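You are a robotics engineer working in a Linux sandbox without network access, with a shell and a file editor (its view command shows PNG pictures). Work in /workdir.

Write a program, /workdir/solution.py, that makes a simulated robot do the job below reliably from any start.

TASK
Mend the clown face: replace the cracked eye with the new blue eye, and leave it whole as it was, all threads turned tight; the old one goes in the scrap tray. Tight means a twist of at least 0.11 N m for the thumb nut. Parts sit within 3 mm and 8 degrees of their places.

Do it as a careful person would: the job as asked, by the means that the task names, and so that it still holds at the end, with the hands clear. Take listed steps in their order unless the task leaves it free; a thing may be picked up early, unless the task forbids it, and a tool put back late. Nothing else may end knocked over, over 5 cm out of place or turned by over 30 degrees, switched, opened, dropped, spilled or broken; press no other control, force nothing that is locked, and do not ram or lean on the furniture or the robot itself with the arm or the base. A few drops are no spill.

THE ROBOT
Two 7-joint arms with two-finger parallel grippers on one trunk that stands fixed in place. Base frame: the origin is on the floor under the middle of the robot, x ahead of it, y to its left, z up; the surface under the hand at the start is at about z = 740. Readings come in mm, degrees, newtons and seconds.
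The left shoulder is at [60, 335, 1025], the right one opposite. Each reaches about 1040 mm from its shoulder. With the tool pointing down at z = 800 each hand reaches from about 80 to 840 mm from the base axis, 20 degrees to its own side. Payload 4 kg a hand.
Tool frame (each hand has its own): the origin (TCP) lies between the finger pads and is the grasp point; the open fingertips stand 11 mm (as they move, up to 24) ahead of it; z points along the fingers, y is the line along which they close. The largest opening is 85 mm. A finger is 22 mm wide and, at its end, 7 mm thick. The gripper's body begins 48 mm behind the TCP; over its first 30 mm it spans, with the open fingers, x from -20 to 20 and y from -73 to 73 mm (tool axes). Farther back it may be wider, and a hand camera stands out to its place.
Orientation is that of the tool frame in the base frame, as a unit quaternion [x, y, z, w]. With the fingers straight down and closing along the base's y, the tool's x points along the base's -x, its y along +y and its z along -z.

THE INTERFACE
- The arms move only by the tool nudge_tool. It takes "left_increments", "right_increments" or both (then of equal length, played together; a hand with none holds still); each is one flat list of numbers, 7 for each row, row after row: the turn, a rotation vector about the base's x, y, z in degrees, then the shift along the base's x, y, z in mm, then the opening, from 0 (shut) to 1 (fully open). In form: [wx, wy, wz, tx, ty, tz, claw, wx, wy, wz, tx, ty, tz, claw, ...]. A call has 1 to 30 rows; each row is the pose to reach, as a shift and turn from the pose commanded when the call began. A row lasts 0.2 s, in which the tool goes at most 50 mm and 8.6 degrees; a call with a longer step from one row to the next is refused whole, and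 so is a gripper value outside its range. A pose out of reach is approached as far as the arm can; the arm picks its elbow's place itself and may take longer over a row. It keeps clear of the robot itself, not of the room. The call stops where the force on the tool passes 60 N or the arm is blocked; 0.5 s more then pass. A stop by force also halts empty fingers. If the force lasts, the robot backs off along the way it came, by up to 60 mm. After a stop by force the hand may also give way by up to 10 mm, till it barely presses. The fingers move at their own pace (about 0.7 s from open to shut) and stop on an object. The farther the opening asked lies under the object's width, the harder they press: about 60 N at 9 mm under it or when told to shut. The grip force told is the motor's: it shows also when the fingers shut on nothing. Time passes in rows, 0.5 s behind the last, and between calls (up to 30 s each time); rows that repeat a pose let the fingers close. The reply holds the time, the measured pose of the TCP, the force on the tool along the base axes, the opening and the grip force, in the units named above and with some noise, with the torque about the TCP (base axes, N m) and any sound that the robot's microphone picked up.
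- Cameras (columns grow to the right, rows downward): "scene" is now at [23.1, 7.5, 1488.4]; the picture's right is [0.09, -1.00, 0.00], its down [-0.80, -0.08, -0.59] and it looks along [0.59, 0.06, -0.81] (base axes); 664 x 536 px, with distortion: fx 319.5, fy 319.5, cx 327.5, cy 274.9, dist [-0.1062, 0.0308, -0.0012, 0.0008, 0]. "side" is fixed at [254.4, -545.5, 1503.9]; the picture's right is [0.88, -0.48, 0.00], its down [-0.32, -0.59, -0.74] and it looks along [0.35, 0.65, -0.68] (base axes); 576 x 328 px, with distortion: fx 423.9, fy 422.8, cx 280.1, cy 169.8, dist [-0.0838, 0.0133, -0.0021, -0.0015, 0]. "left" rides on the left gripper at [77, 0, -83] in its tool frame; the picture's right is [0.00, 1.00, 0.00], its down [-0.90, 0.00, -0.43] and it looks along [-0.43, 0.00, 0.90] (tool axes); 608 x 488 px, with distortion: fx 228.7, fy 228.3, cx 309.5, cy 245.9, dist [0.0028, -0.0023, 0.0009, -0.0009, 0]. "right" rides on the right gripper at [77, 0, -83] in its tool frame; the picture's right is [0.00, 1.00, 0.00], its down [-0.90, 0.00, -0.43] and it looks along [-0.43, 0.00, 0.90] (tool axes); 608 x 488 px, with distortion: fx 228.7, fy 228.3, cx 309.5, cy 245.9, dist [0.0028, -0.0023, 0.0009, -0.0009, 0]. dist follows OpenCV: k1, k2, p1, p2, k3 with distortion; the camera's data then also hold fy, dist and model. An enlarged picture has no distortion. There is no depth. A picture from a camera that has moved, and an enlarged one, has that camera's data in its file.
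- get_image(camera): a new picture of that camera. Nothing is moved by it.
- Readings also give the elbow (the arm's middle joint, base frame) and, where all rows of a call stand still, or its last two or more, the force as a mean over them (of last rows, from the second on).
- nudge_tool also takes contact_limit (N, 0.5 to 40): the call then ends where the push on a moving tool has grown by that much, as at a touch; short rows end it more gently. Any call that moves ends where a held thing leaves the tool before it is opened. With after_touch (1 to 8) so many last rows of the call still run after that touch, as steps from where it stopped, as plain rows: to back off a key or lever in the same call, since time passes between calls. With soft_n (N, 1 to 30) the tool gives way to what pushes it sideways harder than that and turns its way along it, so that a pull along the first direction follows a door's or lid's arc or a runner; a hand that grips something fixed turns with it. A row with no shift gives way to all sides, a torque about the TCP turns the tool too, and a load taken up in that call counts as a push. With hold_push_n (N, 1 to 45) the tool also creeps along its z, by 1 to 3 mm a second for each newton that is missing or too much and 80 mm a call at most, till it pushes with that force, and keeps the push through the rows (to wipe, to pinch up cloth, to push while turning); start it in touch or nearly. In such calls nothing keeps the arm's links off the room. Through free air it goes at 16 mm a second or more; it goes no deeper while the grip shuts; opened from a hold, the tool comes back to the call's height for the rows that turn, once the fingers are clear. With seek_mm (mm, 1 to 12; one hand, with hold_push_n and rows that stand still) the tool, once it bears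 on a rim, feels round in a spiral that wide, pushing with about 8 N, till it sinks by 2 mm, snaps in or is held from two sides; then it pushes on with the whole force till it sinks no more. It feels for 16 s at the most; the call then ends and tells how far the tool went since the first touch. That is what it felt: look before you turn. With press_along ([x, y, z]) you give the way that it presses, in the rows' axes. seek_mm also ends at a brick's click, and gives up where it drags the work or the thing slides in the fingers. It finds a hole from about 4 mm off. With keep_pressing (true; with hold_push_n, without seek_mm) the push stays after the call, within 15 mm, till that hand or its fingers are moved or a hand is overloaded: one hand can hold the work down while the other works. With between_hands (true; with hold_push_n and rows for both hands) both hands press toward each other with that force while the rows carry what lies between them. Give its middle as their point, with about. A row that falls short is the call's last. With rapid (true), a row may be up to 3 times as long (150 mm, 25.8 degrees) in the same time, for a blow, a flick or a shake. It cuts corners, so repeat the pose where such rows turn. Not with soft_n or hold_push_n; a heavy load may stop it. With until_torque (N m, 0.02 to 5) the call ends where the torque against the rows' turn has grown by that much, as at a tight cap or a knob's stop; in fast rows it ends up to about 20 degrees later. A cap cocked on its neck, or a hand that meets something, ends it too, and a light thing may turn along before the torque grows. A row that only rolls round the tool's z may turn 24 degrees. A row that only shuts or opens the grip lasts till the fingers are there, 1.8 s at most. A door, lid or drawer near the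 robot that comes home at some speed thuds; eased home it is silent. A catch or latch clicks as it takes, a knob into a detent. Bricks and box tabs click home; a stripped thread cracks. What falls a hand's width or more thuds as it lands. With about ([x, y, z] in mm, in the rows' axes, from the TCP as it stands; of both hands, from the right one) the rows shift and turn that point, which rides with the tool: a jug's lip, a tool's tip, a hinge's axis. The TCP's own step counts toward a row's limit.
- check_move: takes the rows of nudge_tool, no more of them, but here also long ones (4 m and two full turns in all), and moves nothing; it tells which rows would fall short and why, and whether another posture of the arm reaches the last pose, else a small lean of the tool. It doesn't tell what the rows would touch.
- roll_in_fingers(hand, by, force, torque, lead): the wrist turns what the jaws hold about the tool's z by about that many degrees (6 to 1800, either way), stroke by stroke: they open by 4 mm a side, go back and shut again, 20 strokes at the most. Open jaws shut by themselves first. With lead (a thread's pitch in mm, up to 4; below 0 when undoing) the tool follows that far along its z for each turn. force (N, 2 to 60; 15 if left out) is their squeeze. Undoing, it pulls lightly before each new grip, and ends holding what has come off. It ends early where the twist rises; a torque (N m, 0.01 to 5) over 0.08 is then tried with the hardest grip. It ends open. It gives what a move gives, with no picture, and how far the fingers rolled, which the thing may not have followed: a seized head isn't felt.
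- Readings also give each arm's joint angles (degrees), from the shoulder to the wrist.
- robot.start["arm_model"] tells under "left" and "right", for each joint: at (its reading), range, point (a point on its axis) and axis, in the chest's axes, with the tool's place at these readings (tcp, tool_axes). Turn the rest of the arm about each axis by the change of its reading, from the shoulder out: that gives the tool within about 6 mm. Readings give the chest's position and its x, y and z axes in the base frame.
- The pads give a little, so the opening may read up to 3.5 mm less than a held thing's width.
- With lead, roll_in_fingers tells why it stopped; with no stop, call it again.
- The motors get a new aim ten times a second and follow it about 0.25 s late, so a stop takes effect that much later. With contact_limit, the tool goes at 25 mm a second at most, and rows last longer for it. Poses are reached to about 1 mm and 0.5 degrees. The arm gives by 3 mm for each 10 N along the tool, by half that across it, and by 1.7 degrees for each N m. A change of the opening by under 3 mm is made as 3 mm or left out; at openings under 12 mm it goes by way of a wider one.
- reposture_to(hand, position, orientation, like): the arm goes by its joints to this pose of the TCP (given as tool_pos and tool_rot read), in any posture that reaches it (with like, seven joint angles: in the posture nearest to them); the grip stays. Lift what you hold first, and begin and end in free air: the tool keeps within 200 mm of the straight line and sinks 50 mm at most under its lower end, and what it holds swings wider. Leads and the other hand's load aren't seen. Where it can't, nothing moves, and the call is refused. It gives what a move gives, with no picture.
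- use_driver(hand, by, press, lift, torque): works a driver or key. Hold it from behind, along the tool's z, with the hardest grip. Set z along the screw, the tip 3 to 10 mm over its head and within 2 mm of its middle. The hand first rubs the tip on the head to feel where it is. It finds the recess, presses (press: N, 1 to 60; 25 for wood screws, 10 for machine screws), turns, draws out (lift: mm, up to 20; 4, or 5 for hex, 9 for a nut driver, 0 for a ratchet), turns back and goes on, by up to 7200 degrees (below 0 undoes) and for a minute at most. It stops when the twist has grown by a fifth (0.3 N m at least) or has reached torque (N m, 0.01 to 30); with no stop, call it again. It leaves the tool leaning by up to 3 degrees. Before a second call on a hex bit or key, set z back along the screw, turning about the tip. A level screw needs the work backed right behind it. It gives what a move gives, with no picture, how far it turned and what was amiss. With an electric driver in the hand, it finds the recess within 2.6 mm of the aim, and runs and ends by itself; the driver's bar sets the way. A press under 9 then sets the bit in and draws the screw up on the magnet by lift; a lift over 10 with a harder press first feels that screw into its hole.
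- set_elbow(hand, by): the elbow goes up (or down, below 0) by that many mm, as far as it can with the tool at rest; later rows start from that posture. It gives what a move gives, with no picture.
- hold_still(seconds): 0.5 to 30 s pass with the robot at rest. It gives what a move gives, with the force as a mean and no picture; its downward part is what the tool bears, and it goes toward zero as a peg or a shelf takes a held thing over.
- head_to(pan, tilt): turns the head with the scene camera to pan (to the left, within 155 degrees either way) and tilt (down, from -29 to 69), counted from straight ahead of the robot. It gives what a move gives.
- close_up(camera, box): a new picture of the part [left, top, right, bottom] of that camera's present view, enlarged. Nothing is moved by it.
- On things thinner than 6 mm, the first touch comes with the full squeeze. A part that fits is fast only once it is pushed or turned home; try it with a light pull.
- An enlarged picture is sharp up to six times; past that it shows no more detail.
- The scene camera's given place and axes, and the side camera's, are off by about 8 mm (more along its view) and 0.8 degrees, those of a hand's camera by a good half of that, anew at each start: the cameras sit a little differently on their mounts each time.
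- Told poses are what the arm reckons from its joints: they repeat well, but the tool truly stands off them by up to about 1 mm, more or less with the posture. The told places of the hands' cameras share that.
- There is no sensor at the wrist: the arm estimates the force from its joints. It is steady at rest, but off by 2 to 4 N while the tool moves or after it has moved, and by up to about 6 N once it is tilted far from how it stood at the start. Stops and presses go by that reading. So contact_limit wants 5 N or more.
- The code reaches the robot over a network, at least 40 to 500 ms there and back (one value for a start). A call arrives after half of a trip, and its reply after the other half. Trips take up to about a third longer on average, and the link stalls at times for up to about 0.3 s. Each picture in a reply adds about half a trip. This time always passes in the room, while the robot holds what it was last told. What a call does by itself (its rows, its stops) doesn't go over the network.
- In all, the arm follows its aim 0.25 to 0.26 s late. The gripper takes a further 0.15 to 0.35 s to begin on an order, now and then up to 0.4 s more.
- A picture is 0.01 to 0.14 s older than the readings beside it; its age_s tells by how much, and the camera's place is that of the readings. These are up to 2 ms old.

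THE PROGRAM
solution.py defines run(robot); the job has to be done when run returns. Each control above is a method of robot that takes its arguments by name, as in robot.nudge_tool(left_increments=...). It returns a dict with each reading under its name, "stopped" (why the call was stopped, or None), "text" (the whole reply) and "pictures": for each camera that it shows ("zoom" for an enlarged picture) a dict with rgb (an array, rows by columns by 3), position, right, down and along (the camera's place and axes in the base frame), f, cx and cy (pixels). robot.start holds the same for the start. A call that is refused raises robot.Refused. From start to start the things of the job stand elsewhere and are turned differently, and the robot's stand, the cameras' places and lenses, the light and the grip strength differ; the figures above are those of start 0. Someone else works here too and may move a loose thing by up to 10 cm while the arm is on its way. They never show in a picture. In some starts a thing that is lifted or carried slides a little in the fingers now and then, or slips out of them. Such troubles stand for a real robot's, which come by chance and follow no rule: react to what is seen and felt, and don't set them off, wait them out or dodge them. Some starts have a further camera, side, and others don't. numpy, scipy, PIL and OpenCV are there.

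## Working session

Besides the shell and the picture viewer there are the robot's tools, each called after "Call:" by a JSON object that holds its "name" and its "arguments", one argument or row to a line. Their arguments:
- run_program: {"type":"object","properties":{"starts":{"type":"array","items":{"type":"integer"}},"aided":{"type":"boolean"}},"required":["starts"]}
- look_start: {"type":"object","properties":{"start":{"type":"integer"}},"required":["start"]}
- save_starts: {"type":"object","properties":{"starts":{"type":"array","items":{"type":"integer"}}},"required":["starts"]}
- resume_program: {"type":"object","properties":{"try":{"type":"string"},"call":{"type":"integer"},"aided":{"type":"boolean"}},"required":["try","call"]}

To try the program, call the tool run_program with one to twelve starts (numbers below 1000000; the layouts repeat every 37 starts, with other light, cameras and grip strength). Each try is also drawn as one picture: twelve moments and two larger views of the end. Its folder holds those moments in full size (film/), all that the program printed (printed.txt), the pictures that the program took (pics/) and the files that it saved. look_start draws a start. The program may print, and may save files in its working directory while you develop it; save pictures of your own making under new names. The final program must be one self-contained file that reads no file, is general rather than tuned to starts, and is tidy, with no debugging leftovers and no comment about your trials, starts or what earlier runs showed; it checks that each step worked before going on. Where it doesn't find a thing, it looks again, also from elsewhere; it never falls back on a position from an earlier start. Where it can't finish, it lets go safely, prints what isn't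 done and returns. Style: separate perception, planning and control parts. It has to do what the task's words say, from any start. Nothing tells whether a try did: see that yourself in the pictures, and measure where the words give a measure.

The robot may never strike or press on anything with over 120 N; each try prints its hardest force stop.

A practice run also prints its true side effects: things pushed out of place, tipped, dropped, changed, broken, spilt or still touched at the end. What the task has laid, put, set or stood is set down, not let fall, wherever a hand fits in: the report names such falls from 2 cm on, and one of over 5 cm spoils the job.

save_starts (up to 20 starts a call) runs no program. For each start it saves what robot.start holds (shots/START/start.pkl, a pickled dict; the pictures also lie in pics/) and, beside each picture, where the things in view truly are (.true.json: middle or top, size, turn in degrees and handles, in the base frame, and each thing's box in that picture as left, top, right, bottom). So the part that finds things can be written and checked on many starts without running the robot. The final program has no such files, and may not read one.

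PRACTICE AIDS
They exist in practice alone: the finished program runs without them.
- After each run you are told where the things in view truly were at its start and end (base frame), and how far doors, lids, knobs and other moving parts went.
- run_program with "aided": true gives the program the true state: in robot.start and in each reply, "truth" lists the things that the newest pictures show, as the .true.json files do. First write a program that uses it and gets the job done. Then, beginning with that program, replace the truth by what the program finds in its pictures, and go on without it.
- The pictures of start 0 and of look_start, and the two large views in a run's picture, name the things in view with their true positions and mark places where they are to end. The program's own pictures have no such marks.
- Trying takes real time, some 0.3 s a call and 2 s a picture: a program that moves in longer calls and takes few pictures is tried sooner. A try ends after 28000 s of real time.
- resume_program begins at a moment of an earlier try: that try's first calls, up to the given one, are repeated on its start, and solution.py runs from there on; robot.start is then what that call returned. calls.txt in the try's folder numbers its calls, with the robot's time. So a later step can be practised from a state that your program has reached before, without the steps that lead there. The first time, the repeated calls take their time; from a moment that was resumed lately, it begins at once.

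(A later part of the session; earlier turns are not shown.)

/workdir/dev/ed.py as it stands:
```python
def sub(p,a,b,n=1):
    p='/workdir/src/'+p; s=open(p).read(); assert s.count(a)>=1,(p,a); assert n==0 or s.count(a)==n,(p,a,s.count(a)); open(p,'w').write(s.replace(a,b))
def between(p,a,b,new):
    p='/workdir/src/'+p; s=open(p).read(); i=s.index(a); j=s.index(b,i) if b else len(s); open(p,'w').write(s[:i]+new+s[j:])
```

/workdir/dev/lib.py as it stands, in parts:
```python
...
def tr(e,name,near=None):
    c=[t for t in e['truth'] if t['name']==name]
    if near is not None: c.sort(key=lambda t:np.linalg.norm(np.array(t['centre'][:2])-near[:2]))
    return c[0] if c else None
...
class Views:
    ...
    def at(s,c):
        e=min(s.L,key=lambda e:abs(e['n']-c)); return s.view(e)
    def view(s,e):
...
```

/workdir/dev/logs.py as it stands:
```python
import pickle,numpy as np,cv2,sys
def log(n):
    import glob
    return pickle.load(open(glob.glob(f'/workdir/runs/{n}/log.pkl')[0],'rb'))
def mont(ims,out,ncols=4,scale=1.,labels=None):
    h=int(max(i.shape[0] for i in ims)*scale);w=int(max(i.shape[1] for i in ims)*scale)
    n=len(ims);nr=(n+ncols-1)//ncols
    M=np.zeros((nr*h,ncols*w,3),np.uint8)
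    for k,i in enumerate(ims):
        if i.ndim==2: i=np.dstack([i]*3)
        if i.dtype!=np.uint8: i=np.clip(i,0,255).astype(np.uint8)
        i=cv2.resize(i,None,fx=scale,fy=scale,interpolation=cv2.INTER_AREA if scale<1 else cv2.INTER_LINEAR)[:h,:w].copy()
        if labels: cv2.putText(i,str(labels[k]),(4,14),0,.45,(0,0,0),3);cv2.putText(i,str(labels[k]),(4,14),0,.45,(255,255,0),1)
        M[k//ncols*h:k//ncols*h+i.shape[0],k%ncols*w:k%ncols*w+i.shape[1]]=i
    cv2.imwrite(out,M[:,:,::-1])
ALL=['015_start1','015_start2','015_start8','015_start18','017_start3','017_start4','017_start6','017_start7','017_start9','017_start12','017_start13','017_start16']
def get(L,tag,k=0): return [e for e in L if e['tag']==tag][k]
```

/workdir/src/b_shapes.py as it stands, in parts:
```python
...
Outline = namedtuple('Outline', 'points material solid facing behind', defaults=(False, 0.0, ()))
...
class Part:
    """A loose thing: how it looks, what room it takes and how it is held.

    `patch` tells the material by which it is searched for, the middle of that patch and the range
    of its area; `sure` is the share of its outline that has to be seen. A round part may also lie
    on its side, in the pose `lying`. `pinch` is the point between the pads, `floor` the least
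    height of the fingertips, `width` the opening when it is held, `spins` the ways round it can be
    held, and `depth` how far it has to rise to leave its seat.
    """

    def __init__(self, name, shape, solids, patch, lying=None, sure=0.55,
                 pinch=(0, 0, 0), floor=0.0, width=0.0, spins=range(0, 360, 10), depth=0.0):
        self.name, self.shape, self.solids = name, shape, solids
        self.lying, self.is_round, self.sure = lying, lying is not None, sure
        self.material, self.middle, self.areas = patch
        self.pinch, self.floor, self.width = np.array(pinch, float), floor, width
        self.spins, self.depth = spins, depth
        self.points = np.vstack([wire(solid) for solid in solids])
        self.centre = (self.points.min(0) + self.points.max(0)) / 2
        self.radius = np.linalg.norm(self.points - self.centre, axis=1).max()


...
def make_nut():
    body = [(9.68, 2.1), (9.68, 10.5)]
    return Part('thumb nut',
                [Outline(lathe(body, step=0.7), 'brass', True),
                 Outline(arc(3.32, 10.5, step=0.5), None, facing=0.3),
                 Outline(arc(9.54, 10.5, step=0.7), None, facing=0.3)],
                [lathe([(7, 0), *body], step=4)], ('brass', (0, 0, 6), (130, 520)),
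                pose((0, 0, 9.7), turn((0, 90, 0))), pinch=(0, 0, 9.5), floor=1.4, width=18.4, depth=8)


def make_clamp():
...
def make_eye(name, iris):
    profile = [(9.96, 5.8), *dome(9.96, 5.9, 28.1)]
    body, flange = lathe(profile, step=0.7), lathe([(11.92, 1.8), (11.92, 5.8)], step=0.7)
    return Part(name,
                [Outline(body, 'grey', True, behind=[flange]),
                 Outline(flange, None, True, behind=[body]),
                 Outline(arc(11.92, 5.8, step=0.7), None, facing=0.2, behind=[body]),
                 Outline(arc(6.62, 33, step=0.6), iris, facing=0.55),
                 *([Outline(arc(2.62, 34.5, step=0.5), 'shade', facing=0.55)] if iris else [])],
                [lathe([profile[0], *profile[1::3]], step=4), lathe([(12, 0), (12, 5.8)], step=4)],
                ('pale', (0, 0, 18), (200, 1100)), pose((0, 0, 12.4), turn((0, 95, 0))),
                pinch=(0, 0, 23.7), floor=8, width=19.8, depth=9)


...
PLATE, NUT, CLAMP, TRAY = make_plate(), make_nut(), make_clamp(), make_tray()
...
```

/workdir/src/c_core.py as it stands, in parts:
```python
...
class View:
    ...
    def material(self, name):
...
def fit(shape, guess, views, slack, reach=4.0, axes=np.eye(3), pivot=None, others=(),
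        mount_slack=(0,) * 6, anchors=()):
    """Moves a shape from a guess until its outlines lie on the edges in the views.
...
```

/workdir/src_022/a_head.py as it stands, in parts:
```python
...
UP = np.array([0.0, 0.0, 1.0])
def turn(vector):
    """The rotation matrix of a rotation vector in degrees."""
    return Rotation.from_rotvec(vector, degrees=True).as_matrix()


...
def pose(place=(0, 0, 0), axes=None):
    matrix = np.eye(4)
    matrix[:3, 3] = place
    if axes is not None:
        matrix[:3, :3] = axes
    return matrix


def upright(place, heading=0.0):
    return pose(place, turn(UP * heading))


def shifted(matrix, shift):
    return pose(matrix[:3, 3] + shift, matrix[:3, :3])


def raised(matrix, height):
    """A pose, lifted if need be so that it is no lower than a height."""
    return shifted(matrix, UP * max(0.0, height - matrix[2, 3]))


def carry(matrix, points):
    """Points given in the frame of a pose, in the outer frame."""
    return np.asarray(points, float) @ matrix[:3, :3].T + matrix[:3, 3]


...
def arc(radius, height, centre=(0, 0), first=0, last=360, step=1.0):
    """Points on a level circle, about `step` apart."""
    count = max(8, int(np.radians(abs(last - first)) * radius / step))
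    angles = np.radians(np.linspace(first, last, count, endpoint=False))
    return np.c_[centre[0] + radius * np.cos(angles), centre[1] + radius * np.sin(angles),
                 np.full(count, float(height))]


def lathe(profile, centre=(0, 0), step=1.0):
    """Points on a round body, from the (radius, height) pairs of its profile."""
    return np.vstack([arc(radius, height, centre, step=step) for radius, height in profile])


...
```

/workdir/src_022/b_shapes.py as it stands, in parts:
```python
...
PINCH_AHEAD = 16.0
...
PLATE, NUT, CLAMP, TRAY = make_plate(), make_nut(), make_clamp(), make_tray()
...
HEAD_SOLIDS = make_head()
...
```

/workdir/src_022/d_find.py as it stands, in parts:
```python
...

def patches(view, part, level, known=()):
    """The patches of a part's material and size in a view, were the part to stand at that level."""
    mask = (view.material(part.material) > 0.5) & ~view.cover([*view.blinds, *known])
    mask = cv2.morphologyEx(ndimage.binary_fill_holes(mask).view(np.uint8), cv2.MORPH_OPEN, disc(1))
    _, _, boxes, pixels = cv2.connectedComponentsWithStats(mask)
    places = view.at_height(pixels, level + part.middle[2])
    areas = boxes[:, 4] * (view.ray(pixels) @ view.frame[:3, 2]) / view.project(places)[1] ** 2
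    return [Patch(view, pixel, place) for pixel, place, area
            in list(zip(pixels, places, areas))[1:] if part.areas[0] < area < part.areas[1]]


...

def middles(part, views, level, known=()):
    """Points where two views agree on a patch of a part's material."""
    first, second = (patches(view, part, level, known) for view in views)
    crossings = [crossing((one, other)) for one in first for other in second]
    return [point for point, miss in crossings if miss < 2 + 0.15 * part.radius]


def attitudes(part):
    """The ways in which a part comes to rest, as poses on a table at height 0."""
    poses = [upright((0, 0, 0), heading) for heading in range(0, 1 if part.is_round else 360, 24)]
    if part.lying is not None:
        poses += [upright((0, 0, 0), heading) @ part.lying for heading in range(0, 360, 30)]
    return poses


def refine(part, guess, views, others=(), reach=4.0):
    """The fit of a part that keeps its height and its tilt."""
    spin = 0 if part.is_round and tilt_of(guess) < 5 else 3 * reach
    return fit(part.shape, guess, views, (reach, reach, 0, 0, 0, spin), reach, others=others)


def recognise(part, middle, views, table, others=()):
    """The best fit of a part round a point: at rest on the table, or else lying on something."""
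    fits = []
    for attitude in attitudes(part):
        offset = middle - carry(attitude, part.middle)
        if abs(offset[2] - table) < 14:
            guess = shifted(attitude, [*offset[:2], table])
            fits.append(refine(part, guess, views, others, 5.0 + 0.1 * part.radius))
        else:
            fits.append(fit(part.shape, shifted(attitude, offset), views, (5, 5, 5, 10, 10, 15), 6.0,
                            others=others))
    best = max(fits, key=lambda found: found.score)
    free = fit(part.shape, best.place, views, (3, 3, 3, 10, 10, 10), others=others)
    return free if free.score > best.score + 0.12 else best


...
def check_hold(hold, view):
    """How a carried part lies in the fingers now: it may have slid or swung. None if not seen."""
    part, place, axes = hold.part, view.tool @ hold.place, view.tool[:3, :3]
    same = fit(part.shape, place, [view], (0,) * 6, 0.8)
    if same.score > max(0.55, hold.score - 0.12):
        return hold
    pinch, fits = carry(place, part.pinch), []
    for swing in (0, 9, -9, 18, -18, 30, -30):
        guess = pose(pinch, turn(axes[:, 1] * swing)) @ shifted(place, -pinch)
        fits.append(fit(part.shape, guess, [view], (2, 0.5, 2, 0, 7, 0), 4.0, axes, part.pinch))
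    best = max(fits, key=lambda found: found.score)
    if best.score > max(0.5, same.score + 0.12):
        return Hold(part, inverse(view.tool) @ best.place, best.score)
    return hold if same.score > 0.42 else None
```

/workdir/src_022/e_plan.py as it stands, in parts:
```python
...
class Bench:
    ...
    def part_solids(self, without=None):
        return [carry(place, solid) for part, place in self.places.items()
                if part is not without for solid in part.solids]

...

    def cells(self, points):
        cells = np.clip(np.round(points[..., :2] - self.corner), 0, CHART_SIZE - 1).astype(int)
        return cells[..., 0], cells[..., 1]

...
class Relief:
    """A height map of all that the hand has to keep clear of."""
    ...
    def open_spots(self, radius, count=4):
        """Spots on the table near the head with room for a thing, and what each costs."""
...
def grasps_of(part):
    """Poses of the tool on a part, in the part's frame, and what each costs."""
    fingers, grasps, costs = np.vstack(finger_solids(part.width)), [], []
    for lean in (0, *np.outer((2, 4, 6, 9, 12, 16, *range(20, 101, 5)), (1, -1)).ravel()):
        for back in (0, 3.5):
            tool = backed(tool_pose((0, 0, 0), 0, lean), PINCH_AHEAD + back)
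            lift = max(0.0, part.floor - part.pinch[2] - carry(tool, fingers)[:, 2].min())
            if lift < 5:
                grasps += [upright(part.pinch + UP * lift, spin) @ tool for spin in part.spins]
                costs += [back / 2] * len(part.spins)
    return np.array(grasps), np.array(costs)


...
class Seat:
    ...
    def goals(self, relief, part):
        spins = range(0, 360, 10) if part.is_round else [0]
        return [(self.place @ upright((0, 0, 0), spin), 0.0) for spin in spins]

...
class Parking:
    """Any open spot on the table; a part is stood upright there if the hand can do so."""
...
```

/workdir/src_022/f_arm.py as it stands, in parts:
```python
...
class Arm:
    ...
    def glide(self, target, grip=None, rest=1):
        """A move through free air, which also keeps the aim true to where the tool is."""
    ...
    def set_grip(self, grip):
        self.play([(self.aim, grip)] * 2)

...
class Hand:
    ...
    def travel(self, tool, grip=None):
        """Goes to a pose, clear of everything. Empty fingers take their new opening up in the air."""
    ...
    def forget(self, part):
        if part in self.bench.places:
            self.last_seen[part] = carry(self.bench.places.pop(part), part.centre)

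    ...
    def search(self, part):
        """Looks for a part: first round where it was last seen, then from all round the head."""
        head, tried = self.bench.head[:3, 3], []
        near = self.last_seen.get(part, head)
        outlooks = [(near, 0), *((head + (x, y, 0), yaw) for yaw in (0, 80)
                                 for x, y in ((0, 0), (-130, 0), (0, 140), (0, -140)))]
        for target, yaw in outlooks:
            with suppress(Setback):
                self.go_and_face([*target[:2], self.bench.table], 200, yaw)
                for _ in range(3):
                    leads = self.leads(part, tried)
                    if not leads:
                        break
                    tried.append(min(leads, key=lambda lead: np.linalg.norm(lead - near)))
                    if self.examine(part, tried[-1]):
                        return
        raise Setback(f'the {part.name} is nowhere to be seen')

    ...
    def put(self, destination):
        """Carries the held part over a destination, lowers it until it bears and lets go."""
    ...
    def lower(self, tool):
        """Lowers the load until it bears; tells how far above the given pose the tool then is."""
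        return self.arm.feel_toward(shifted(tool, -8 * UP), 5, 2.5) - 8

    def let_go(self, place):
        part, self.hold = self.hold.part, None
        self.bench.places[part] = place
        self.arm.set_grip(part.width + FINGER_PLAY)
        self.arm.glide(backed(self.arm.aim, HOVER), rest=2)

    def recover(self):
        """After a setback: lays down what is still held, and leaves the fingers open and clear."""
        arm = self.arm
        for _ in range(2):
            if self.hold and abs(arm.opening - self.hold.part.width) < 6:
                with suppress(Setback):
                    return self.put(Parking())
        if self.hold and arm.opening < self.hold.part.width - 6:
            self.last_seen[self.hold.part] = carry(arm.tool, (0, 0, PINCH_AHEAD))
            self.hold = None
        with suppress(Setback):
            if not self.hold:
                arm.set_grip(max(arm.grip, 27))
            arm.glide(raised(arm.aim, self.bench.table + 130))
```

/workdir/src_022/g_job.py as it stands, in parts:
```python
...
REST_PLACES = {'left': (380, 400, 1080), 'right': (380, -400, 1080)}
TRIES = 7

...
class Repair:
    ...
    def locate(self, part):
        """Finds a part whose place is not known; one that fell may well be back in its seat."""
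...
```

View /workdir/m0.png

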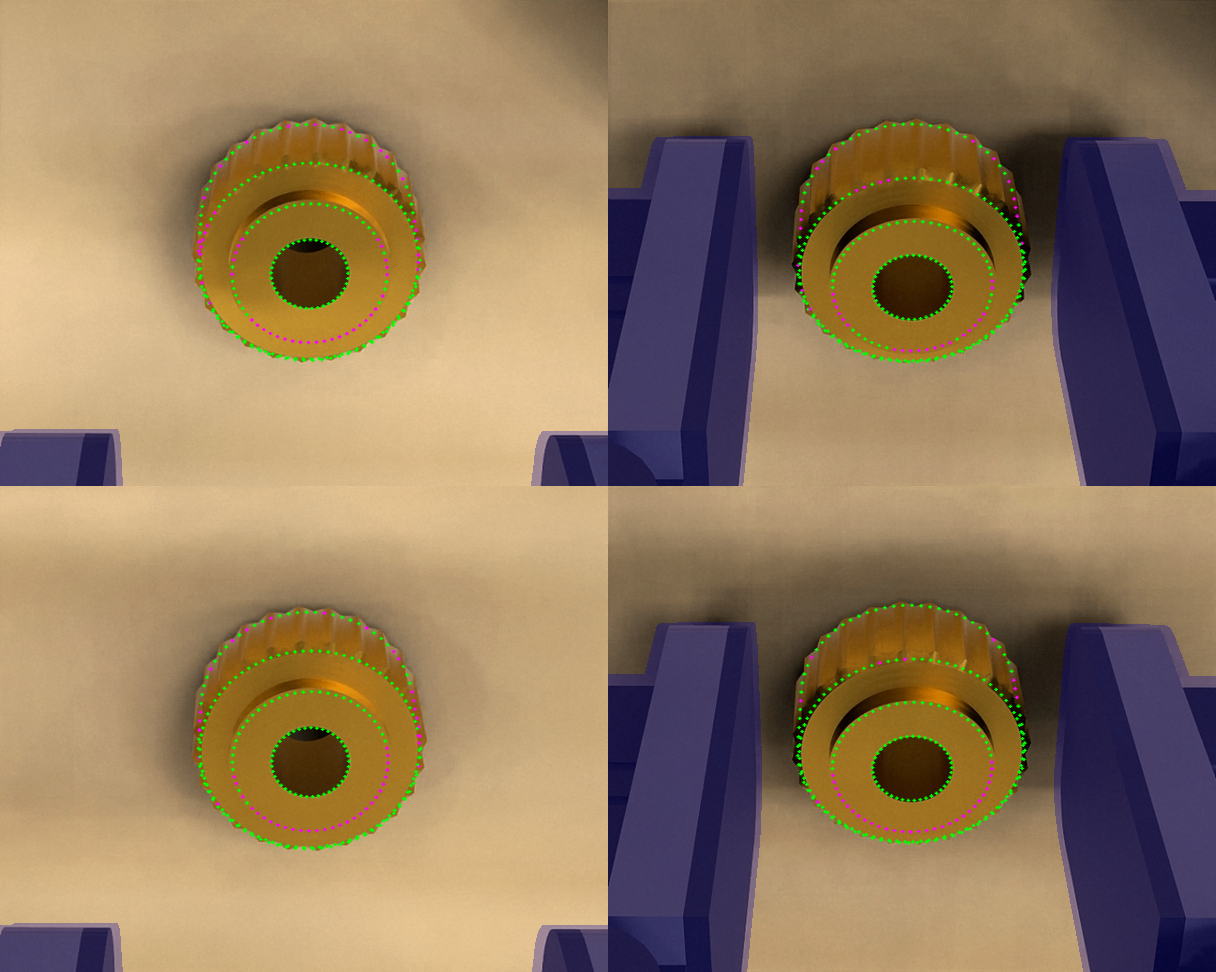

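```bash
cd /workdir && cat > /tmp/e.py <<'E'
exec(open('/workdir/dev/ed.py').read())
between('b_shapes.py',"def make_nut():","def make_clamp():",'''def make_nut():
    wheel, collar = [(9.68, 2.1), (9.68, 10.5)], [(6.75, 0), (6.75, 2.1)]
    body, foot = lathe(wheel, step=0.7), lathe(collar, step=0.7)
    return Part('thumb nut',
                [Outline(body, 'brass', True, behind=[foot]),
                 Outline(foot, 'brass', True, behind=[body]),
                 *(Outline(arc(radius, height, step=0.6), None, facing=facing)
                   for radius, height, facing in ((3.32, 10.5, 0.3), (9.54, 10.5, 0.3),
                                                  (3.32, 0, -0.3), (9.54, 2.1, -0.3))),
                 Outline(arc(6.75, 2.1, step=0.3), None, facing=-0.3, behind=[foot * 0.96])],
                [lathe([collar[0], *wheel], step=4)], ('brass', (0, 0, 6), (130, 520)),
                pose((0, 0, 8.7), turn((0, 90, 0))), pinch=(0, 0, 9.5), floor=1.4, width=18.4, depth=8)


''')
E
python3 /tmp/e.py
cat > /tmp/a.py <<'E'
exec(open('/workdir/dev/lib.py').read())
from multiprocessing import Pool
import re
FLIP=pose((0,0,10.5),turn((0,180,0)))
def job(s):
    V=Views(f'022_start{s}'); out=[]; seen=set()
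    for l in open(f'/workdir/runs/022_start{s}/out.txt'):
        m=re.match(r'\[ *\d+ c(\d+)\] +.= (refine|recognise) thumb nut Fit\(([\d.]+) P\[([^\]]*)\] h(\S+) t(\S+)\)',l)
        if not m: continue
        p=np.array(m[4].split(),float)
        if p[2]>760: continue
        v=V.at(int(m[1])); t=tr(v.e,'thumb nut')
        if not t: continue
        vs=[v]
        if m[2]=='recognise': vs=[V.view(V.L[[id(e) for e in V.L].index(id(v.e))-1]),v]
        tb=v.bench.table
        g=upright([p[0],p[1],tb],float(m[5]))@(NUT.lying if float(m[6])>45 else np.eye(4))
        a,b=refine(NUT,g,vs),fit(NUT.shape,g@FLIP,vs,(4,4,0,0,0,12 if float(m[6])>45 else 0))
        tell=fit(NUT.shape[-1:],b.place,vs,(0,)*6,0.8).score
        out.append(f'{s:2d} c{m[1]:4s} {m[2]:9s} tilt{t["tilt"]:4d} old {m[3]} up {a.score:.2f} flip {b.score:.2f} diff {a.score-b.score:5.2f} tell {tell:.2f} err {carry(a.place,NUT.centre)-t["centre"]} {carry(b.place,NUT.centre)-t["centre"]}')
    return out
with Pool(2) as P:
    for o in P.map(job,(1,2,3,4,6,7,8,10,12,13,14,15)): print('\n'.join(o))
E
python3 /tmp/a.py
```

```text
 1 c119  refine    tilt   0 old 0.90 up 0.90 flip 0.53 diff  0.37 tell 0.00 err [ 0.35 -0.99  0.27] [ 1.2  -0.97  0.27]
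 1 c199  refine    tilt   0 old 0.88 up 0.90 flip 0.53 diff  0.37 tell 0.00 err [ 0.4  -0.65  0.27] [ 1.25 -0.63  0.27]
 1 c201  refine    tilt   0 old 0.91 up 0.93 flip 0.53 diff  0.39 tell 0.00 err [ 0.35 -0.82  0.27] [ 1.83 -0.79  0.27]
 2 c116  refine    tilt   0 old 0.91 up 0.91 flip 0.59 diff  0.32 tell 0.17 err [ 0.36 -0.62  0.04] [ 1.15 -0.62  0.04]
 2 c194  refine    tilt   0 old 0.91 up 0.91 flip 0.55 diff  0.35 tell 0.04 err [ 0.43 -0.51  0.04] [ 1.25 -0.51  0.04]
 2 c196  refine    tilt   0 old 0.95 up 0.95 flip 0.57 diff  0.38 tell 0.22 err [ 0.16 -0.44  0.04] [ 1.53 -0.41  0.04]
 3 c117  recognise tilt  90 old 0.69 up 0.79 flip 0.50 diff  0.29 tell 0.68 err [-0.81  0.45 -0.71] [-1.25  0.46 -0.5 ]
 3 c202  refine    tilt  90 old 0.51 up 0.68 flip 0.61 diff  0.08 tell 0.00 err [-0.43 -0.21 -0.71] [-1.45  0.36 -0.5 ]
 3 c211  recognise tilt  90 old 0.69 up 0.81 flip 0.49 diff  0.32 tell 0.73 err [-0.77  0.33 -0.71] [-1.08 -0.09 -0.5 ]
 3 c215  refine    tilt  90 old 0.85 up 0.84 flip 0.60 diff  0.24 tell 0.23 err [-0.69  0.35 -0.71] [-2.63 -0.05 -0.5 ]
 3 c217  refine    tilt  90 old 0.80 up 0.84 flip 0.68 diff  0.16 tell 0.44 err [-1.33  0.5  -0.71] [-3.14  0.07 -0.5 ]
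 3 c235  refine    tilt  90 old 0.84 up 0.81 flip 0.57 diff  0.24 tell 0.28 err [-0.19  0.76 -0.71] [-2.15  0.86 -0.5 ]
 3 c240  refine    tilt  90 old 0.83 up 0.79 flip 0.60 diff  0.19 tell 0.29 err [-0.55  1.05 -0.71] [-2.52  1.16 -0.5 ]
 3 c242  refine    tilt  90 old 0.79 up 0.77 flip 0.68 diff  0.09 tell 0.51 err [-0.67  0.7  -0.71] [-2.36  0.9  -0.5 ]
 4 c119  refine    tilt   0 old 0.87 up 0.88 flip 0.56 diff  0.32 tell 0.20 err [1.94 0.75 0.95] [2.75 0.67 0.95]
 4 c197  refine    tilt   0 old 0.87 up 0.91 flip 0.60 diff  0.31 tell 0.25 err [1.88 0.78 0.95] [2.7  0.69 0.95]
 4 c199  refine    tilt   0 old 0.95 up 0.95 flip 0.66 diff  0.29 tell 0.37 err [1.92 1.03 0.95] [3.27 0.92 0.95]
 6 c123  refine    tilt   0 old 0.91 up 0.91 flip 0.64 diff  0.27 tell 0.32 err [0.43 0.11 0.31] [1.21 0.13 0.31]
 6 c201  refine    tilt   0 old 0.90 up 0.91 flip 0.62 diff  0.29 tell 0.32 err [0.33 0.21 0.31] [1.12 0.24 0.31]
 6 c203  refine    tilt   0 old 0.96 up 0.96 flip 0.61 diff  0.35 tell 0.37 err [0.11 0.2  0.31] [1.43 0.25 0.31]
 7 c119  refine    tilt   0 old 0.87 up 0.86 flip 0.52 diff  0.33 tell 0.00 err [0.57 0.49 0.63] [1.48 0.42 0.63]
 7 c221  refine    tilt   0 old 0.86 up 0.85 flip 0.50 diff  0.35 tell 0.00 err [0.68 0.7  0.63] [1.63 0.62 0.63]
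 7 c223  refine    tilt   0 old 0.92 up 0.92 flip 0.52 diff  0.40 tell 0.00 err [0.51 0.45 0.63] [2.15 0.34 0.63]
 8 c122  refine    tilt   0 old 0.86 up 0.83 flip 0.47 diff  0.35 tell 0.00 err [0.79 0.85 0.63] [1.73 0.86 0.63]
 8 c212  refine    tilt   0 old 0.86 up 0.86 flip 0.49 diff  0.37 tell 0.00 err [0.73 0.76 0.63] [1.68 0.78 0.63]
 8 c214  refine    tilt   0 old 0.92 up 0.92 flip 0.49 diff  0.43 tell 0.00 err [0.84 0.87 0.63] [2.5  0.94 0.63]
10 c130  refine    tilt   0 old 0.91 up 0.91 flip 0.55 diff  0.36 tell 0.00 err [ 0.76 -0.19  0.33] [ 1.57 -0.17  0.33]
10 c223  refine    tilt   0 old 0.90 up 0.90 flip 0.54 diff  0.36 tell 0.00 err [ 0.67 -0.07  0.33] [ 1.46 -0.06  0.33]
10 c225  refine    tilt   0 old 0.92 up 0.93 flip 0.52 diff  0.42 tell 0.00 err [0.88 0.23 0.33] [2.22 0.24 0.33]
12 c116  refine    tilt   0 old 0.88 up 0.89 flip 0.53 diff  0.37 tell 0.00 err [0.49 0.09 0.44] [1.32 0.09 0.44]
12 c199  refine    tilt   0 old 0.89 up 0.91 flip 0.53 diff  0.38 tell 0.00 err [0.26 0.1  0.44] [1.1  0.1  0.44]
12 c201  refine    tilt   0 old 0.92 up 0.93 flip 0.50 diff  0.43 tell 0.00 err [0.43 0.08 0.44] [1.91 0.08 0.44]
12 c213  recognise tilt  90 old 0.73 up 0.82 flip 0.42 diff  0.40 tell 0.60 err [-0.02 -0.54 -0.21] [-0.99 -0.44 -0.  ]
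12 c217  refine    tilt  90 old 0.90 up 0.84 flip 0.52 diff  0.32 tell 0.00 err [ 0.07 -0.73 -0.21] [-1.65  0.3  -0.  ]
12 c219  refine    tilt  90 old 0.91 up 0.85 flip 0.58 diff  0.26 tell 0.00 err [ 0.1  -0.76 -0.21] [-1.5  0.1 -0. ]
12 c231  refine    tilt  90 old 0.88 up 0.81 flip 0.50 diff  0.31 tell 0.00 err [ 0.12 -0.44 -0.21] [-1.87 -0.46 -0.  ]
12 c236  refine    tilt  90 old 0.84 up 0.79 flip 0.52 diff  0.28 tell 0.00 err [-0.13 -0.2  -0.21] [-2.03 -0.16 -0.  ]
12 c239  refine    tilt  90 old 0.80 up 0.80 flip 0.49 diff  0.30 tell 0.00 err [-0.16 -0.43 -0.21] [-2.26 -0.39 -0.  ]
13 c124  recognise tilt  90 old 0.78 up 0.85 flip 0.42 diff  0.43 tell 0.55 err [ 0.25 -0.84 -0.43] [-0.26 -0.11 -0.22]
13 c204  refine    tilt  90 old 0.89 up 0.84 flip 0.55 diff  0.29 tell 0.00 err [ 0.32 -0.91 -0.43] [-0.83  0.78 -0.22]
13 c206  refine    tilt  90 old 0.86 up 0.90 flip 0.58 diff  0.32 tell 0.05 err [ 0.13 -0.54 -0.43] [-0.92  0.87 -0.22]
13 c218  refine    tilt  90 old 0.89 up 0.82 flip 0.49 diff  0.33 tell 0.00 err [-0.2  -0.41 -0.43] [-2.18 -0.32 -0.22]
13 c223  refine    tilt  90 old 0.77 up 0.75 flip 0.50 diff  0.25 tell 0.04 err [-0.59 -0.67 -0.43] [-2.52 -0.63 -0.22]
13 c226  refine    tilt  90 old 0.77 up 0.75 flip 0.51 diff  0.24 tell 0.06 err [-0.83 -0.5  -0.43] [-2.82 -0.47 -0.22]
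13 c248  refine    tilt   0 old 0.92 up 0.92 flip 0.55 diff  0.37 tell 0.00 err [ 0.13 -1.06  0.22] [-0.25 -0.2   0.22]
13 c253  refine    tilt   0 old 0.84 up 0.83 flip 0.53 diff  0.30 tell 0.06 err [ 0.4  -0.9   0.22] [ 1.55 -0.98  0.22]
13 c255  refine    tilt   0 old 0.94 up 0.93 flip 0.53 diff  0.40 tell 0.00 err [ 0.29 -0.63  0.22] [ 1.99 -0.7   0.22]
13 c267  recognise tilt 180 old 0.76 up 0.75 flip 0.91 diff -0.17 tell 0.92 err [ 0.21 -0.57  0.22] [ 0.62 -0.76  0.22]
13 c271  refine    tilt 180 old 0.76 up 0.79 flip 0.85 diff -0.06 tell 0.81 err [-0.27 -0.48  0.22] [ 0.56 -0.42  0.22]
13 c273  refine    tilt 180 old 0.81 up 0.86 flip 0.89 diff -0.03 tell 0.86 err [-1.05 -0.64  0.22] [ 0.34 -0.5   0.22]
13 c294  refine    tilt 180 old 0.81 up 0.86 flip 0.86 diff -0.00 tell 0.77 err [ 0.5  -0.9   0.22] [ 1.27 -0.86  0.22]
13 c297  refine    tilt 180 old 0.81 up 0.84 flip 0.89 diff -0.05 tell 0.81 err [ 0.39 -0.73  0.22] [ 1.19 -0.68  0.22]
13 c299  refine    tilt 180 old 0.79 up 0.82 flip 0.94 diff -0.12 tell 0.91 err [-0.87 -1.    0.22] [ 0.55 -0.88  0.22]
13 c322  refine    tilt 180 old 0.82 up 0.85 flip 0.88 diff -0.03 tell 0.86 err [ 0.4  -1.28  0.22] [ 1.16 -1.23  0.22]
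13 c325  refine    tilt 180 old 0.82 up 0.84 flip 0.88 diff -0.04 tell 0.83 err [ 0.34 -1.24  0.22] [ 1.12 -1.21  0.22]
13 c327  refine    tilt 180 old 0.83 up 0.83 flip 0.94 diff -0.11 tell 0.91 err [-0.6  -1.29  0.22] [ 0.8  -1.15  0.22]
13 c369  recognise tilt   0 old 0.92 up 0.91 flip 0.53 diff  0.39 tell 0.00 err [ 0.87 -1.62  0.22] [ 1.85 -1.66  0.22]
13 c373  refine    tilt   0 old 0.92 up 0.92 flip 0.51 diff  0.41 tell 0.00 err [ 0.78 -1.86  0.22] [ 2.06 -1.79  0.22]
13 c375  refine    tilt   0 old 0.95 up 0.95 flip 0.51 diff  0.45 tell 0.00 err [ 0.86 -1.42  0.22] [ 2.87 -1.25  0.22]
14 c122  refine    tilt   0 old 0.89 up 0.87 flip 0.52 diff  0.35 tell 0.00 err [ 1.04 -0.37  0.59] [ 1.91 -0.38  0.59]
14 c205  refine    tilt   0 old 0.89 up 0.86 flip 0.53 diff  0.34 tell 0.00 err [ 0.97 -0.5   0.59] [ 1.85 -0.48  0.59]
14 c207  refine    tilt   0 old 0.92 up 0.92 flip 0.52 diff  0.40 tell 0.06 err [ 0.74 -0.61  0.59] [ 2.2  -0.61  0.59]
15 c119  refine    tilt   0 old 0.91 up 0.89 flip 0.53 diff  0.37 tell 0.00 err [ 0.95 -0.12  1.54] [ 1.81 -0.06  1.54]
15 c200  refine    tilt   0 old 0.92 up 0.91 flip 0.52 diff  0.39 tell 0.00 err [ 0.6  -0.03  1.54] [1.46 0.04 1.54]
15 c202  refine    tilt   0 old 0.94 up 0.93 flip 0.51 diff  0.41 tell 0.00 err [ 0.74 -0.08  1.54] [2.18 0.06 1.54]
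```

```bash
cd /workdir && cat > /tmp/a.py <<'E'
exec(open('/workdir/dev/lib.py').read())
for s,name in ((10,'blue eye'),(8,'eye clamp')):
    V=Views(f'022_start{s}'); H=V.L[-1]['head']; last=None
    for e in V.L:
        for t in e['truth']:
            if t['name']==name and 'centre' in t and t['centre'][2]<770:
                print(s,round(e['t']),e['n'],t['centre'],t['yaw'],'tool',None if e['tool'] is None else e['tool'][:3,3].round())
E
python3 /tmp/a.py; f(){ cut -c1-200 runs/$1/out.txt | awk -v a=$2 -v b=$3 '{t=substr($0,2,4)+0; if(t>=a&&t<=b)print}'; }; f 022_start10 0 40;  f 022_start10 305 335; cat runs/022_start10/calls.txt | head -5; grep -rn -i "moved\|someone" runs/022_start10/printed.txt runs/022_start10/calls.txt | head
```

```text
10 7 5 [724.0, 62.0, 757.0] 105.0 tool None
10 10 8 [724.0, 62.0, 757.0] 105.0 tool [ 651. -245. 1004.]
10 10 9 [724.0, 62.0, 757.0] 105.0 tool [ 651. -245. 1004.]
10 12 11 [724.0, 62.0, 757.0] 105.0 tool [ 692. -315. 1005.]
10 12 12 [724.0, 62.0, 757.0] 105.0 tool [ 692. -315. 1005.]
10 20 16 [724.0, 62.0, 757.0] 105.0 tool [ 537.  -28. 1004.]
10 20 17 [724.0, 62.0, 757.0] 105.0 tool [ 537.  -28. 1004.]
10 22 19 [724.0, 62.0, 757.0] 105.0 tool [ 578.  -99. 1004.]
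10 22 20 [724.0, 62.0, 757.0] 105.0 tool [ 577.  -99. 1004.]
10 24 22 [724.0, 62.0, 757.0] 105.0 tool [645. -16. 952.]
10 24 23 [724.0, 62.0, 757.0] 105.0 tool [645. -16. 952.]
10 26 25 [724.0, 62.0, 757.0] 105.0 tool [627. -16. 889.]
10 29 27 [724.0, 62.0, 757.0] 105.0 tool [640. -19. 892.]
10 31 29 [724.0, 62.0, 757.0] 105.0 tool [645. -16. 888.]
10 33 31 [724.0, 62.0, 757.0] 105.0 tool [645. -16. 887.]
10 35 33 [724.0, 62.0, 757.0] 105.0 tool [645. -16. 888.]
10 37 35 [724.0, 62.0, 757.0] 105.0 tool [645. -16. 943.]
10 37 36 [724.0, 62.0, 757.0] 105.0 tool [645. -16. 943.]
10 37 37 [724.0, 62.0, 757.0] 105.0 tool [645. -16. 943.]
10 41 39 [724.0, 62.0, 757.0] 105.0 tool [655. -15. 940.]
10 44 41 [724.0, 62.0, 757.0] 105.0 tool [495. -24. 895.]
10 46 43 [724.0, 62.0, 757.0] 105.0 tool [495. -24. 896.]
10 52 45 [724.0, 62.0, 757.0] 105.0 tool [655. -15. 940.]
10 54 47 [724.0, 62.0, 757.0] 105.0 tool [700.  61. 861.]
10 55 49 [724.0, 62.0, 757.0] 105.0 tool [695.  69. 861.]
10 60 52 [724.0, 62.0, 757.0] 105.0 tool [646. -15. 901.]
10 63 54 [724.0, 62.0, 757.0] 105.0 tool [647. -15. 851.]
10 65 56 [724.0, 62.0, 757.0] 105.0 tool [647. -15. 852.]
10 71 61 [724.0, 62.0, 757.0] 105.0 tool [ 646. -175.  809.]
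10 78 68 [724.0, 62.0, 757.0] 105.0 tool [ 650. -176.  851.]
10 81 70 [724.0, 62.0, 757.0] 105.0 tool [652. -15. 882.]
10 84 72 [724.0, 62.0, 757.0] 105.0 tool [652. -16. 882.]
10 87 74 [724.0, 62.0, 757.0] 105.0 tool [630. -13. 879.]
10 102 78 [724.0, 62.0, 757.0] 105.0 tool [631. -12. 828.]
10 114 81 [724.0, 62.0, 757.0] 105.0 tool [631. -12. 829.]
10 127 84 [724.0, 62.0, 757.0] 105.0 tool [630. -12. 830.]
10 140 87 [724.0, 62.0, 757.0] 105.0 tool [630. -12. 830.]
10 153 90 [724.0, 62.0, 757.0] 105.0 tool [631. -12. 830.]
10 165 93 [724.0, 62.0, 757.0] 105.0 tool [631. -12. 831.]
10 178 96 [724.0, 62.0, 757.0] 105.0 tool [631. -12. 832.]
10 191 99 [724.0, 62.0, 757.0] 105.0 tool [631. -12. 833.]
10 203 102 [724.0, 62.0, 757.0] 105.0 tool [631. -12. 834.]
10 216 105 [724.0, 62.0, 757.0] 105.0 tool [631. -12. 833.]
10 230 108 [724.0, 62.0, 757.0] 105.0 tool [631. -13. 835.]
10 242 111 [724.0, 62.0, 757.0] 105.0 tool [630. -13. 836.]
10 246 115 [724.0, 62.0, 757.0] 105.0 tool [635. -15. 884.]
10 249 117 [724.0, 62.0, 757.0] 105.0 tool [635. -16. 835.]
10 251 119 [724.0, 62.0, 757.0] 105.0 tool [635. -16. 835.]
10 256 125 [724.0, 62.0, 757.0] 105.0 tool [595. 105. 777.]
10 262 130 [724.0, 62.0, 757.0] 105.0 tool [595. 105. 817.]
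10 266 134 [724.0, 62.0, 757.0] 105.0 tool [636. -15. 870.]
10 268 136 [724.0, 62.0, 757.0] 105.0 tool [636. -15. 819.]
10 270 138 [724.0, 62.0, 757.0] 105.0 tool [636. -15. 820.]
10 277 144 [724.0, 62.0, 757.0] 105.0 tool [ 510. -155.  776.]
10 284 151 [724.0, 62.0, 757.0] 105.0 tool [ 506. -156.  816.]
10 289 155 [724.0, 62.0, 757.0] 105.0 tool [663. -34. 877.]
10 292 157 [724.0, 62.0, 757.0] 105.0 tool [664. -33. 826.]
10 293 159 [724.0, 62.0, 757.0] 105.0 tool [664. -33. 827.]
10 298 163 [724.0, 62.0, 757.0] 105.0 tool [484. -22. 877.]
10 300 166 [724.0, 62.0, 757.0] 105.0 tool [483. -23. 814.]
10 307 171 [724.0, 62.0, 757.0] 105.0 tool [480. -26. 835.]
10 314 176 [683.0, 106.0, 757.0] 105.0 tool [711.  58. 828.]
10 318 180 [683.0, 106.0, 757.0] 105.0 tool [682.  62. 935.]
10 320 182 [683.0, 106.0, 757.0] 105.0 tool [659. 105. 861.]
10 321 184 [683.0, 106.0, 757.0] 105.0 tool [660. 111. 862.]
10 326 187 [683.0, 106.0, 757.0] 105.0 tool [670. 103. 828.]
10 329 189 [683.0, 106.0, 757.0] 105.0 tool [680. 105. 780.]
10 330 191 [682.0, 105.0, 757.0] 105.0 tool [680. 104. 780.]
8 290 136 [535.0, 105.0, 755.0] -90.0 tool [519. 105. 777.]
8 297 141 [535.0, 105.0, 744.0] -90.0 tool [520. 105. 816.]
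8 351 183 [532.0, 49.0, 744.0] -89.0 tool [520. 106. 816.]
8 356 187 [532.0, 49.0, 744.0] -89.0 tool [535. 106. 940.]
8 358 189 [532.0, 49.0, 744.0] -89.0 tool [534.  44. 869.]
8 361 191 [532.0, 49.0, 744.0] -89.0 tool [534.  45. 869.]
8 369 195 [532.0, 49.0, 744.0] -89.0 tool [518.  50. 816.]
8 372 197 [532.0, 49.0, 744.0] -89.0 tool [517.  49. 766.]
8 374 199 [533.0, 49.0, 745.0] -90.0 tool [517.  49. 766.]
[   7 c5] approach_face [ 751.62 -245.09  834.6 ]
[  10 c9]  = mount_by_fingers  Fit(0.99 P[ 651.3 -244.6 1004.4] h179.9 t179.9) [ 0.67  5.97 -2.54][0.   0.   0.12]
[  12 c12]  !! SETBACK that is not the face
[  16 c13] approach_face [637.62 -28.34 834.6 ]
[  20 c17]  = mount_by_fingers  Fit(0.95 P[ 537.2  -28.4 1004.1] h179.9 t179.9) [ 0.68  5.98 -2.49][0.   0.   0.12]
[  22 c20]  = recognise_face  Fit(0.89 P[652.8 -16.2 789.9] h-1.0 t0.0) 
[  37 c37]  = mount_by_face  Fit(0.97 P[654.9 -15.  792.4] h0.2 t0.0) [-0.49  4.01 -2.33][-0.97  0.41 -0.08]
[  37 c37]  = mount_by_face  Fit(0.97 P[654.9 -15.  792.4] h0.2 t0.0) [-0.5   4.01 -2.33][-0.98  0.41 -0.08]
[  37 c37] = approach_face  (()) 
[  37 c37] search scrap tray
[ 305 c168]       > nudge_tool stopped in row 3 (right hand): touch [482.5, -22.9, 784.4] F [-2.4, 0.6, 0.5] Tz -0.05 o 20.1 g 44.9 yaw -0.8
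[ 305 c168]    = feel_toward  9.25 
[ 305 c168]   = lower  1.25 
[ 307 c171]   = refine cracked eye Fit(0.67 P[483.9 -20.5 744.1] h49.2 t3.3) err[-0.7 -0.3  0. ] yaw-36.0 tilt0
[ 307 c171] bring new eye Seat
[ 307 c172]  = first_in_reach  Plan(2.09 P[662.1 -30.5 826.7][-60.  12.   0.]) 
[ 307 c172]  take new eye P[-3.1 -1.1 39.4][20. 12.  0.]
[ 314 c176]   = refine new eye Fit(0.00 P[723.7  62.4 740.1] h0.0 t0.0) err[ 40.7 -43.6   0.1] yaw105.0 tilt0
[ 314 c176]   !! SETBACK the new eye is not where it should be
[ 314 c176] recover 
[ 316 c178] bring new eye Seat
[ 316 c178]  search new eye
[ 318 c180]   examine new eye [681.34 104.94 758.08]
[ 321 c184]    = recognise new eye Fit(0.94 P[683.  105.6 740.1] h0.0 t0.0) err[-0.  -0.4  0.1] yaw105.0 tilt0
[ 321 c184]   = examine  True 
[ 321 c185]  = first_in_reach  Plan(1.98 P[662.1 -30.5 826.7][-60.  12.   0.]) 
[ 321 c185]  take new eye P[-3.3 -0.6 39.4][10. 12.  0.]
[ 326 c187]   = refine new eye Fit(0.96 P[683.1 105.6 740.1] h0.0 t0.0) err[ 0.1 -0.4  0.1] yaw105.0 tilt0
[ 329 c188]   = feel_toward  -0.09 
[ 329 c189]   = refine new eye Fit(0.86 P[683.  105.5 740.1] h0.0 t0.0) err[ 0.  -0.5  0.1] yaw105.0 tilt0
[ 330 c191]   = take_hold new eye Hold(0.82 pinch[ 0.66  0.06 16.22] swing-12.0) err[ 0.6 -0.2  0.1] yaw105.0 tilt0
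[ 330 c191]  put Seat
[ 330 c192]   = first_in_reach  Plan(1.27 P[662.3 -31.  827.1][-60.  12.   0.]) 
1 3.3 s nudge_tool
2 5.9 s nudge_tool
3 7.0 s head_to
4 7.1 s get_image
5 7.2 s close_up
```

```bash
cd /workdir && cat > /tmp/e.py <<'E'
exec(open('/workdir/dev/ed.py').read())
between('b_shapes.py','''    `patch` tells the material''','''        self.material, self.middle''','''    `patch` tells the material by which it is searched for, the middle of that patch and the range
    of its area; `sure` is the share of its outline that has to be seen. A round part may also rest
    on its side or on its top, in the poses `lying` and `overturned`. `pinch` is the point between
    the pads, `floor` the least height of the fingertips, `width` the opening when it is held,
    `spins` the ways round it can be held, and `depth` how far it has to rise to leave its seat.
    """

    def __init__(self, name, shape, solids, patch, sure=0.55, lying=None, overturned=None,
                 pinch=(0, 0, 0), floor=0.0, width=0.0, spins=range(0, 360, 10), depth=0.0):
        self.name, self.shape, self.solids, self.sure = name, shape, solids, sure
        self.lying, self.is_round = lying, lying is not None
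        self.standing = [np.eye(4)] + ([] if overturned is None else [overturned])
''')
sub('b_shapes.py','''                pose((0, 0, 8.7), turn((0, 90, 0))), pinch=(0, 0, 9.5), floor=1.4, width=18.4, depth=8)''',
'''                lying=pose((0, 0, 8.7), turn((0, 90, 0))),
                overturned=pose((0, 0, 10.5), turn((0, 180, 0))),
                pinch=(0, 0, 9.5), floor=1.4, width=18.4, depth=8)''')
sub('b_shapes.py',"(200, 1100)), pose((0, 0, 12.4)","(200, 1100)), lying=pose((0, 0, 12.4)")
between('d_find.py',"def patches(","    mask = cv2.morphologyEx",'''def patches(view, part, level, others=()):
    """The patches of a part's material and size in a view, were the part to stand at that level.

    `others` are the solids of known things; those of the same material are left out.
    """
    mask = (view.material(part.material) > 0.5) & ~view.cover(view.blinds)
    for cover in map(view.cover, others):
        if np.sum(mask & cover) > 0.25 * cover.sum():
            mask &= ~cover
''')
sub('d_find.py',"def middles(part, views, level, known=()):","def middles(part, views, level, others=()):")
sub('d_find.py',"patches(view, part, level, known) for view","patches(view, part, level, others) for view")
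between('d_find.py','''    poses = [upright((0, 0, 0), heading) for heading in range(0, 1 if''',"\n\ndef refine",'''    if part.is_round:
        return part.standing + [spun(heading) @ part.lying for heading in range(0, 360, 30)]
    return [spun(heading) for heading in range(0, 360, 24)]
''')
sub('a_head.py','''def shifted(''','''def spun(heading):
    return upright((0, 0, 0), heading)


def shifted(''')
sub('e_plan.py',"upright((0, 0, 0), spin)","spun(spin)",0)
between('d_find.py',"    pinch, fits = carry(place, part.pinch), []","    if best.score > max(0.5, same",'''    pinch = carry(place, part.pinch)
    turns = [(0, swing, 0) for swing in (0, 9, -9, 18, -18, 30, -30)]
    turns += [] if part.is_round else [(0, 0, twist) for twist in (6, -6, 14, -14)]
    best = max((fit(part.shape, pose(pinch, turn(axes @ vector)) @ shifted(place, -pinch), [view],
                    (2, 0.5, 2, 2, 7, 4), 4.0, axes, part.pinch) for vector in turns),
               key=lambda found: found.score)
''')
sub('e_plan.py',"""    return np.array(grasps), np.array(costs)
""","""    return (np.vstack([stance @ grasps for stance in part.standing]),
            np.tile(costs, len(part.standing)))
""")
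E
python3 /tmp/e.py; grep -n "part_solids" src/*.py
```

```text
src/e_plan.py:25:    def part_solids(self, without=None):
src/e_plan.py:30:        return [carry(self.head, solid) for solid in HEAD_SOLIDS] + self.part_solids(without)
src/f_arm.py:207:        points = sorted(middles(part, views, bench.table, bench.part_solids(part)),
src/f_arm.py:220:        return [patch.place for patch in patches(view, part, bench.table, bench.part_solids(part))
```

```bash
cd /workdir && cat > /tmp/e.py <<'E'
exec(open('/workdir/dev/ed.py').read())
between('d_find.py',"def patches(","    mask = cv2.morphologyEx",'''def patches(view, part, level, known=()):
    """The patches of a part's material and size in a view, were the part to stand at that level."""
    mask = (view.material(part.material) > 0.5) & ~view.cover([*view.blinds, *known])
''')
sub('d_find.py',"def middles(part, views, level, others=()):","def middles(part, views, level, known=()):")
sub('d_find.py',"patches(view, part, level, others) for view","patches(view, part, level, known) for view")
between('e_plan.py',"    def part_solids(","    def cells(",'''    def solids_of(self, parts):
        return [carry(self.places[part], solid) for part in parts for solid in part.solids]

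    def solids(self, without=None):
        return ([carry(self.head, solid) for solid in HEAD_SOLIDS]
                + self.solids_of(part for part in self.places if part is not without))

    def lookalikes(self, part):
        """The solids of the known things that could be taken for a part."""
        return self.solids_of(other for other in self.places if other is not part
                              and (other is PLATE or other.material == part.material))

''')
sub('f_arm.py',"bench.part_solids(part)","bench.lookalikes(part)",2)
between('f_arm.py',"    def recover(self):",None,'''    def shed(self):
        """Lowers the load onto an open spot just as it hangs, and lets go."""
        arm, bench, part = self.arm, self.bench, self.hold.part
        for spot, _ in Relief(bench).open_spots(part.radius, 1):
            load = carry(arm.aim @ self.hold.place, part.points)
            shift = [*(spot - load.mean(0)[:2]), bench.table + 15 - load[:, 2].min()]
            self.travel(shifted(arm.aim, shift))
        self.lower(shifted(arm.aim, -UP * (arm.aim[2, 3] - bench.table - PINCH_AHEAD)))
        self.let_go(arm.tool @ self.hold.place)

    def recover(self):
        """After a setback: lays down what is still held, and leaves the fingers open and clear.

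        A part that has caused trouble is forgotten, so that it is examined afresh.
        """
        arm, part = self.arm, self.hold and self.hold.part
        for lay_down in (lambda: self.put(Parking()), self.shed):
            if self.hold and arm.opening > part.width - 6:
                with suppress(Setback):
                    lay_down()
        if self.hold and arm.opening <= part.width - 6:
            self.last_seen[part], self.hold = carry(arm.tool, (0, 0, PINCH_AHEAD)), None
        self.forget(part)
        with suppress(Setback):
            if not self.hold:
                arm.set_grip(max(arm.grip, 27))
            arm.glide(raised(arm.aim, self.bench.table + 130))


''')
sub('g_job.py',"TRIES = 7","TRIES = 12")
sub('g_job.py',"""        for _ in range(3):
            self.locate(part)""","""        for _ in range(5):
            self.locate(part)""")
E
python3 /tmp/e.py; cat build.sh; cat dev/sm.py; ls dev
```

```text
#!/bin/sh
cd /workdir; cat src/[a-z]_*.py > solution.py; for f in "$@"; do cat dev/$f.py >> solution.py; done; python3 -c "exec(open('solution.py').read())" && wc -l solution.py
import sys,re,glob,numpy as np
# summary of dev runs: sm.py 022 [-v]
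runs=sorted(sum((glob.glob(f'/workdir/runs/{a}*') for a in sys.argv[1:] if a[0]!='-'),[]),key=lambda r:(r.split('/')[-1][:3],int(r.split('start')[-1])))
sc={}
for r in runs:
    L=open(r+'/out.txt').read().split('\n'); ev=[]; cur=''; low=[]; tw=[]; snap=''; cal=''
    for l in L:
        m=re.search(r'\] +(take|put) (.*)',l); t=l[1:l.find(']')].replace(' ','',3)
        if m and m[1]=='take': cur=m[2].split(' P[')[0]
        if m and m[1]=='put': dest=m[2]
        m=re.search(r'= (refine|recognise|take_hold) (.*?) (Fit|Hold)\(([\d.]+)',l)
        if m:
            sc.setdefault((m[1],m[2]),[]).append(float(m[4]))
            if float(m[4])<(.45 if 'tray' in m[2] else .62): ev.append(f'{t} low {m[1]} {m[2]} {m[4]}')
        if 'mount_by_face' in l: cal=re.search(r'Fit\(([\d.]+)',l)[1]
        if 'check_hold' in l and not l.endswith('same'): ev.append(f'{t} slid {cur} '+l.split('check_hold')[1].strip()[:110])
        m=re.search(r'= lower +([-\d.]+)',l)
        if m: low.append(cur.split()[-1][0]+dest[:2]+'%.1f'%float(m[1]))
        if '!!' in l or 'first touch' in l or 'out of reach' in l or 'fall short' in l or 'passed its limit' in l or 'Traceback' in l or 'Error' in l or 'INJECT' in l or re.search('heard: (?!pop|snap)',l): ev.append(re.sub(' +',' ',l)[:170])
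        if 'torque grew' in l: tw.append('%.0f/%s'%(38-float(l.split('yaw')[-1]),l.split('Tz')[1].split()[0]))
        if 'heard: snap' in l: snap=re.search(r'F \[.*?, .*?, (.*?)\]',l)[1]+'N g'+l.split(' g ')[1].split()[0]
    print('##',r.split('/')[-1],L[-2][:12],open(r+'/printed.txt').read()[:60].strip()[:40],'cal',cal,'snap',snap,'|',*low,'|',*tw[-5:])
    for e in ev[:(99 if '-v' in sys.argv else 9)]: print('     ',e)
if '-s' in sys.argv:
    for k,v in sorted(sc.items()): print(k,len(v),np.percentile(v,[0,5,25,50]).round(2))
base.py
cal.pkl
collect.py
ed.py
hook.py
lib.py
logs.py
sm.py
tune.py
vis.py
x.py
```

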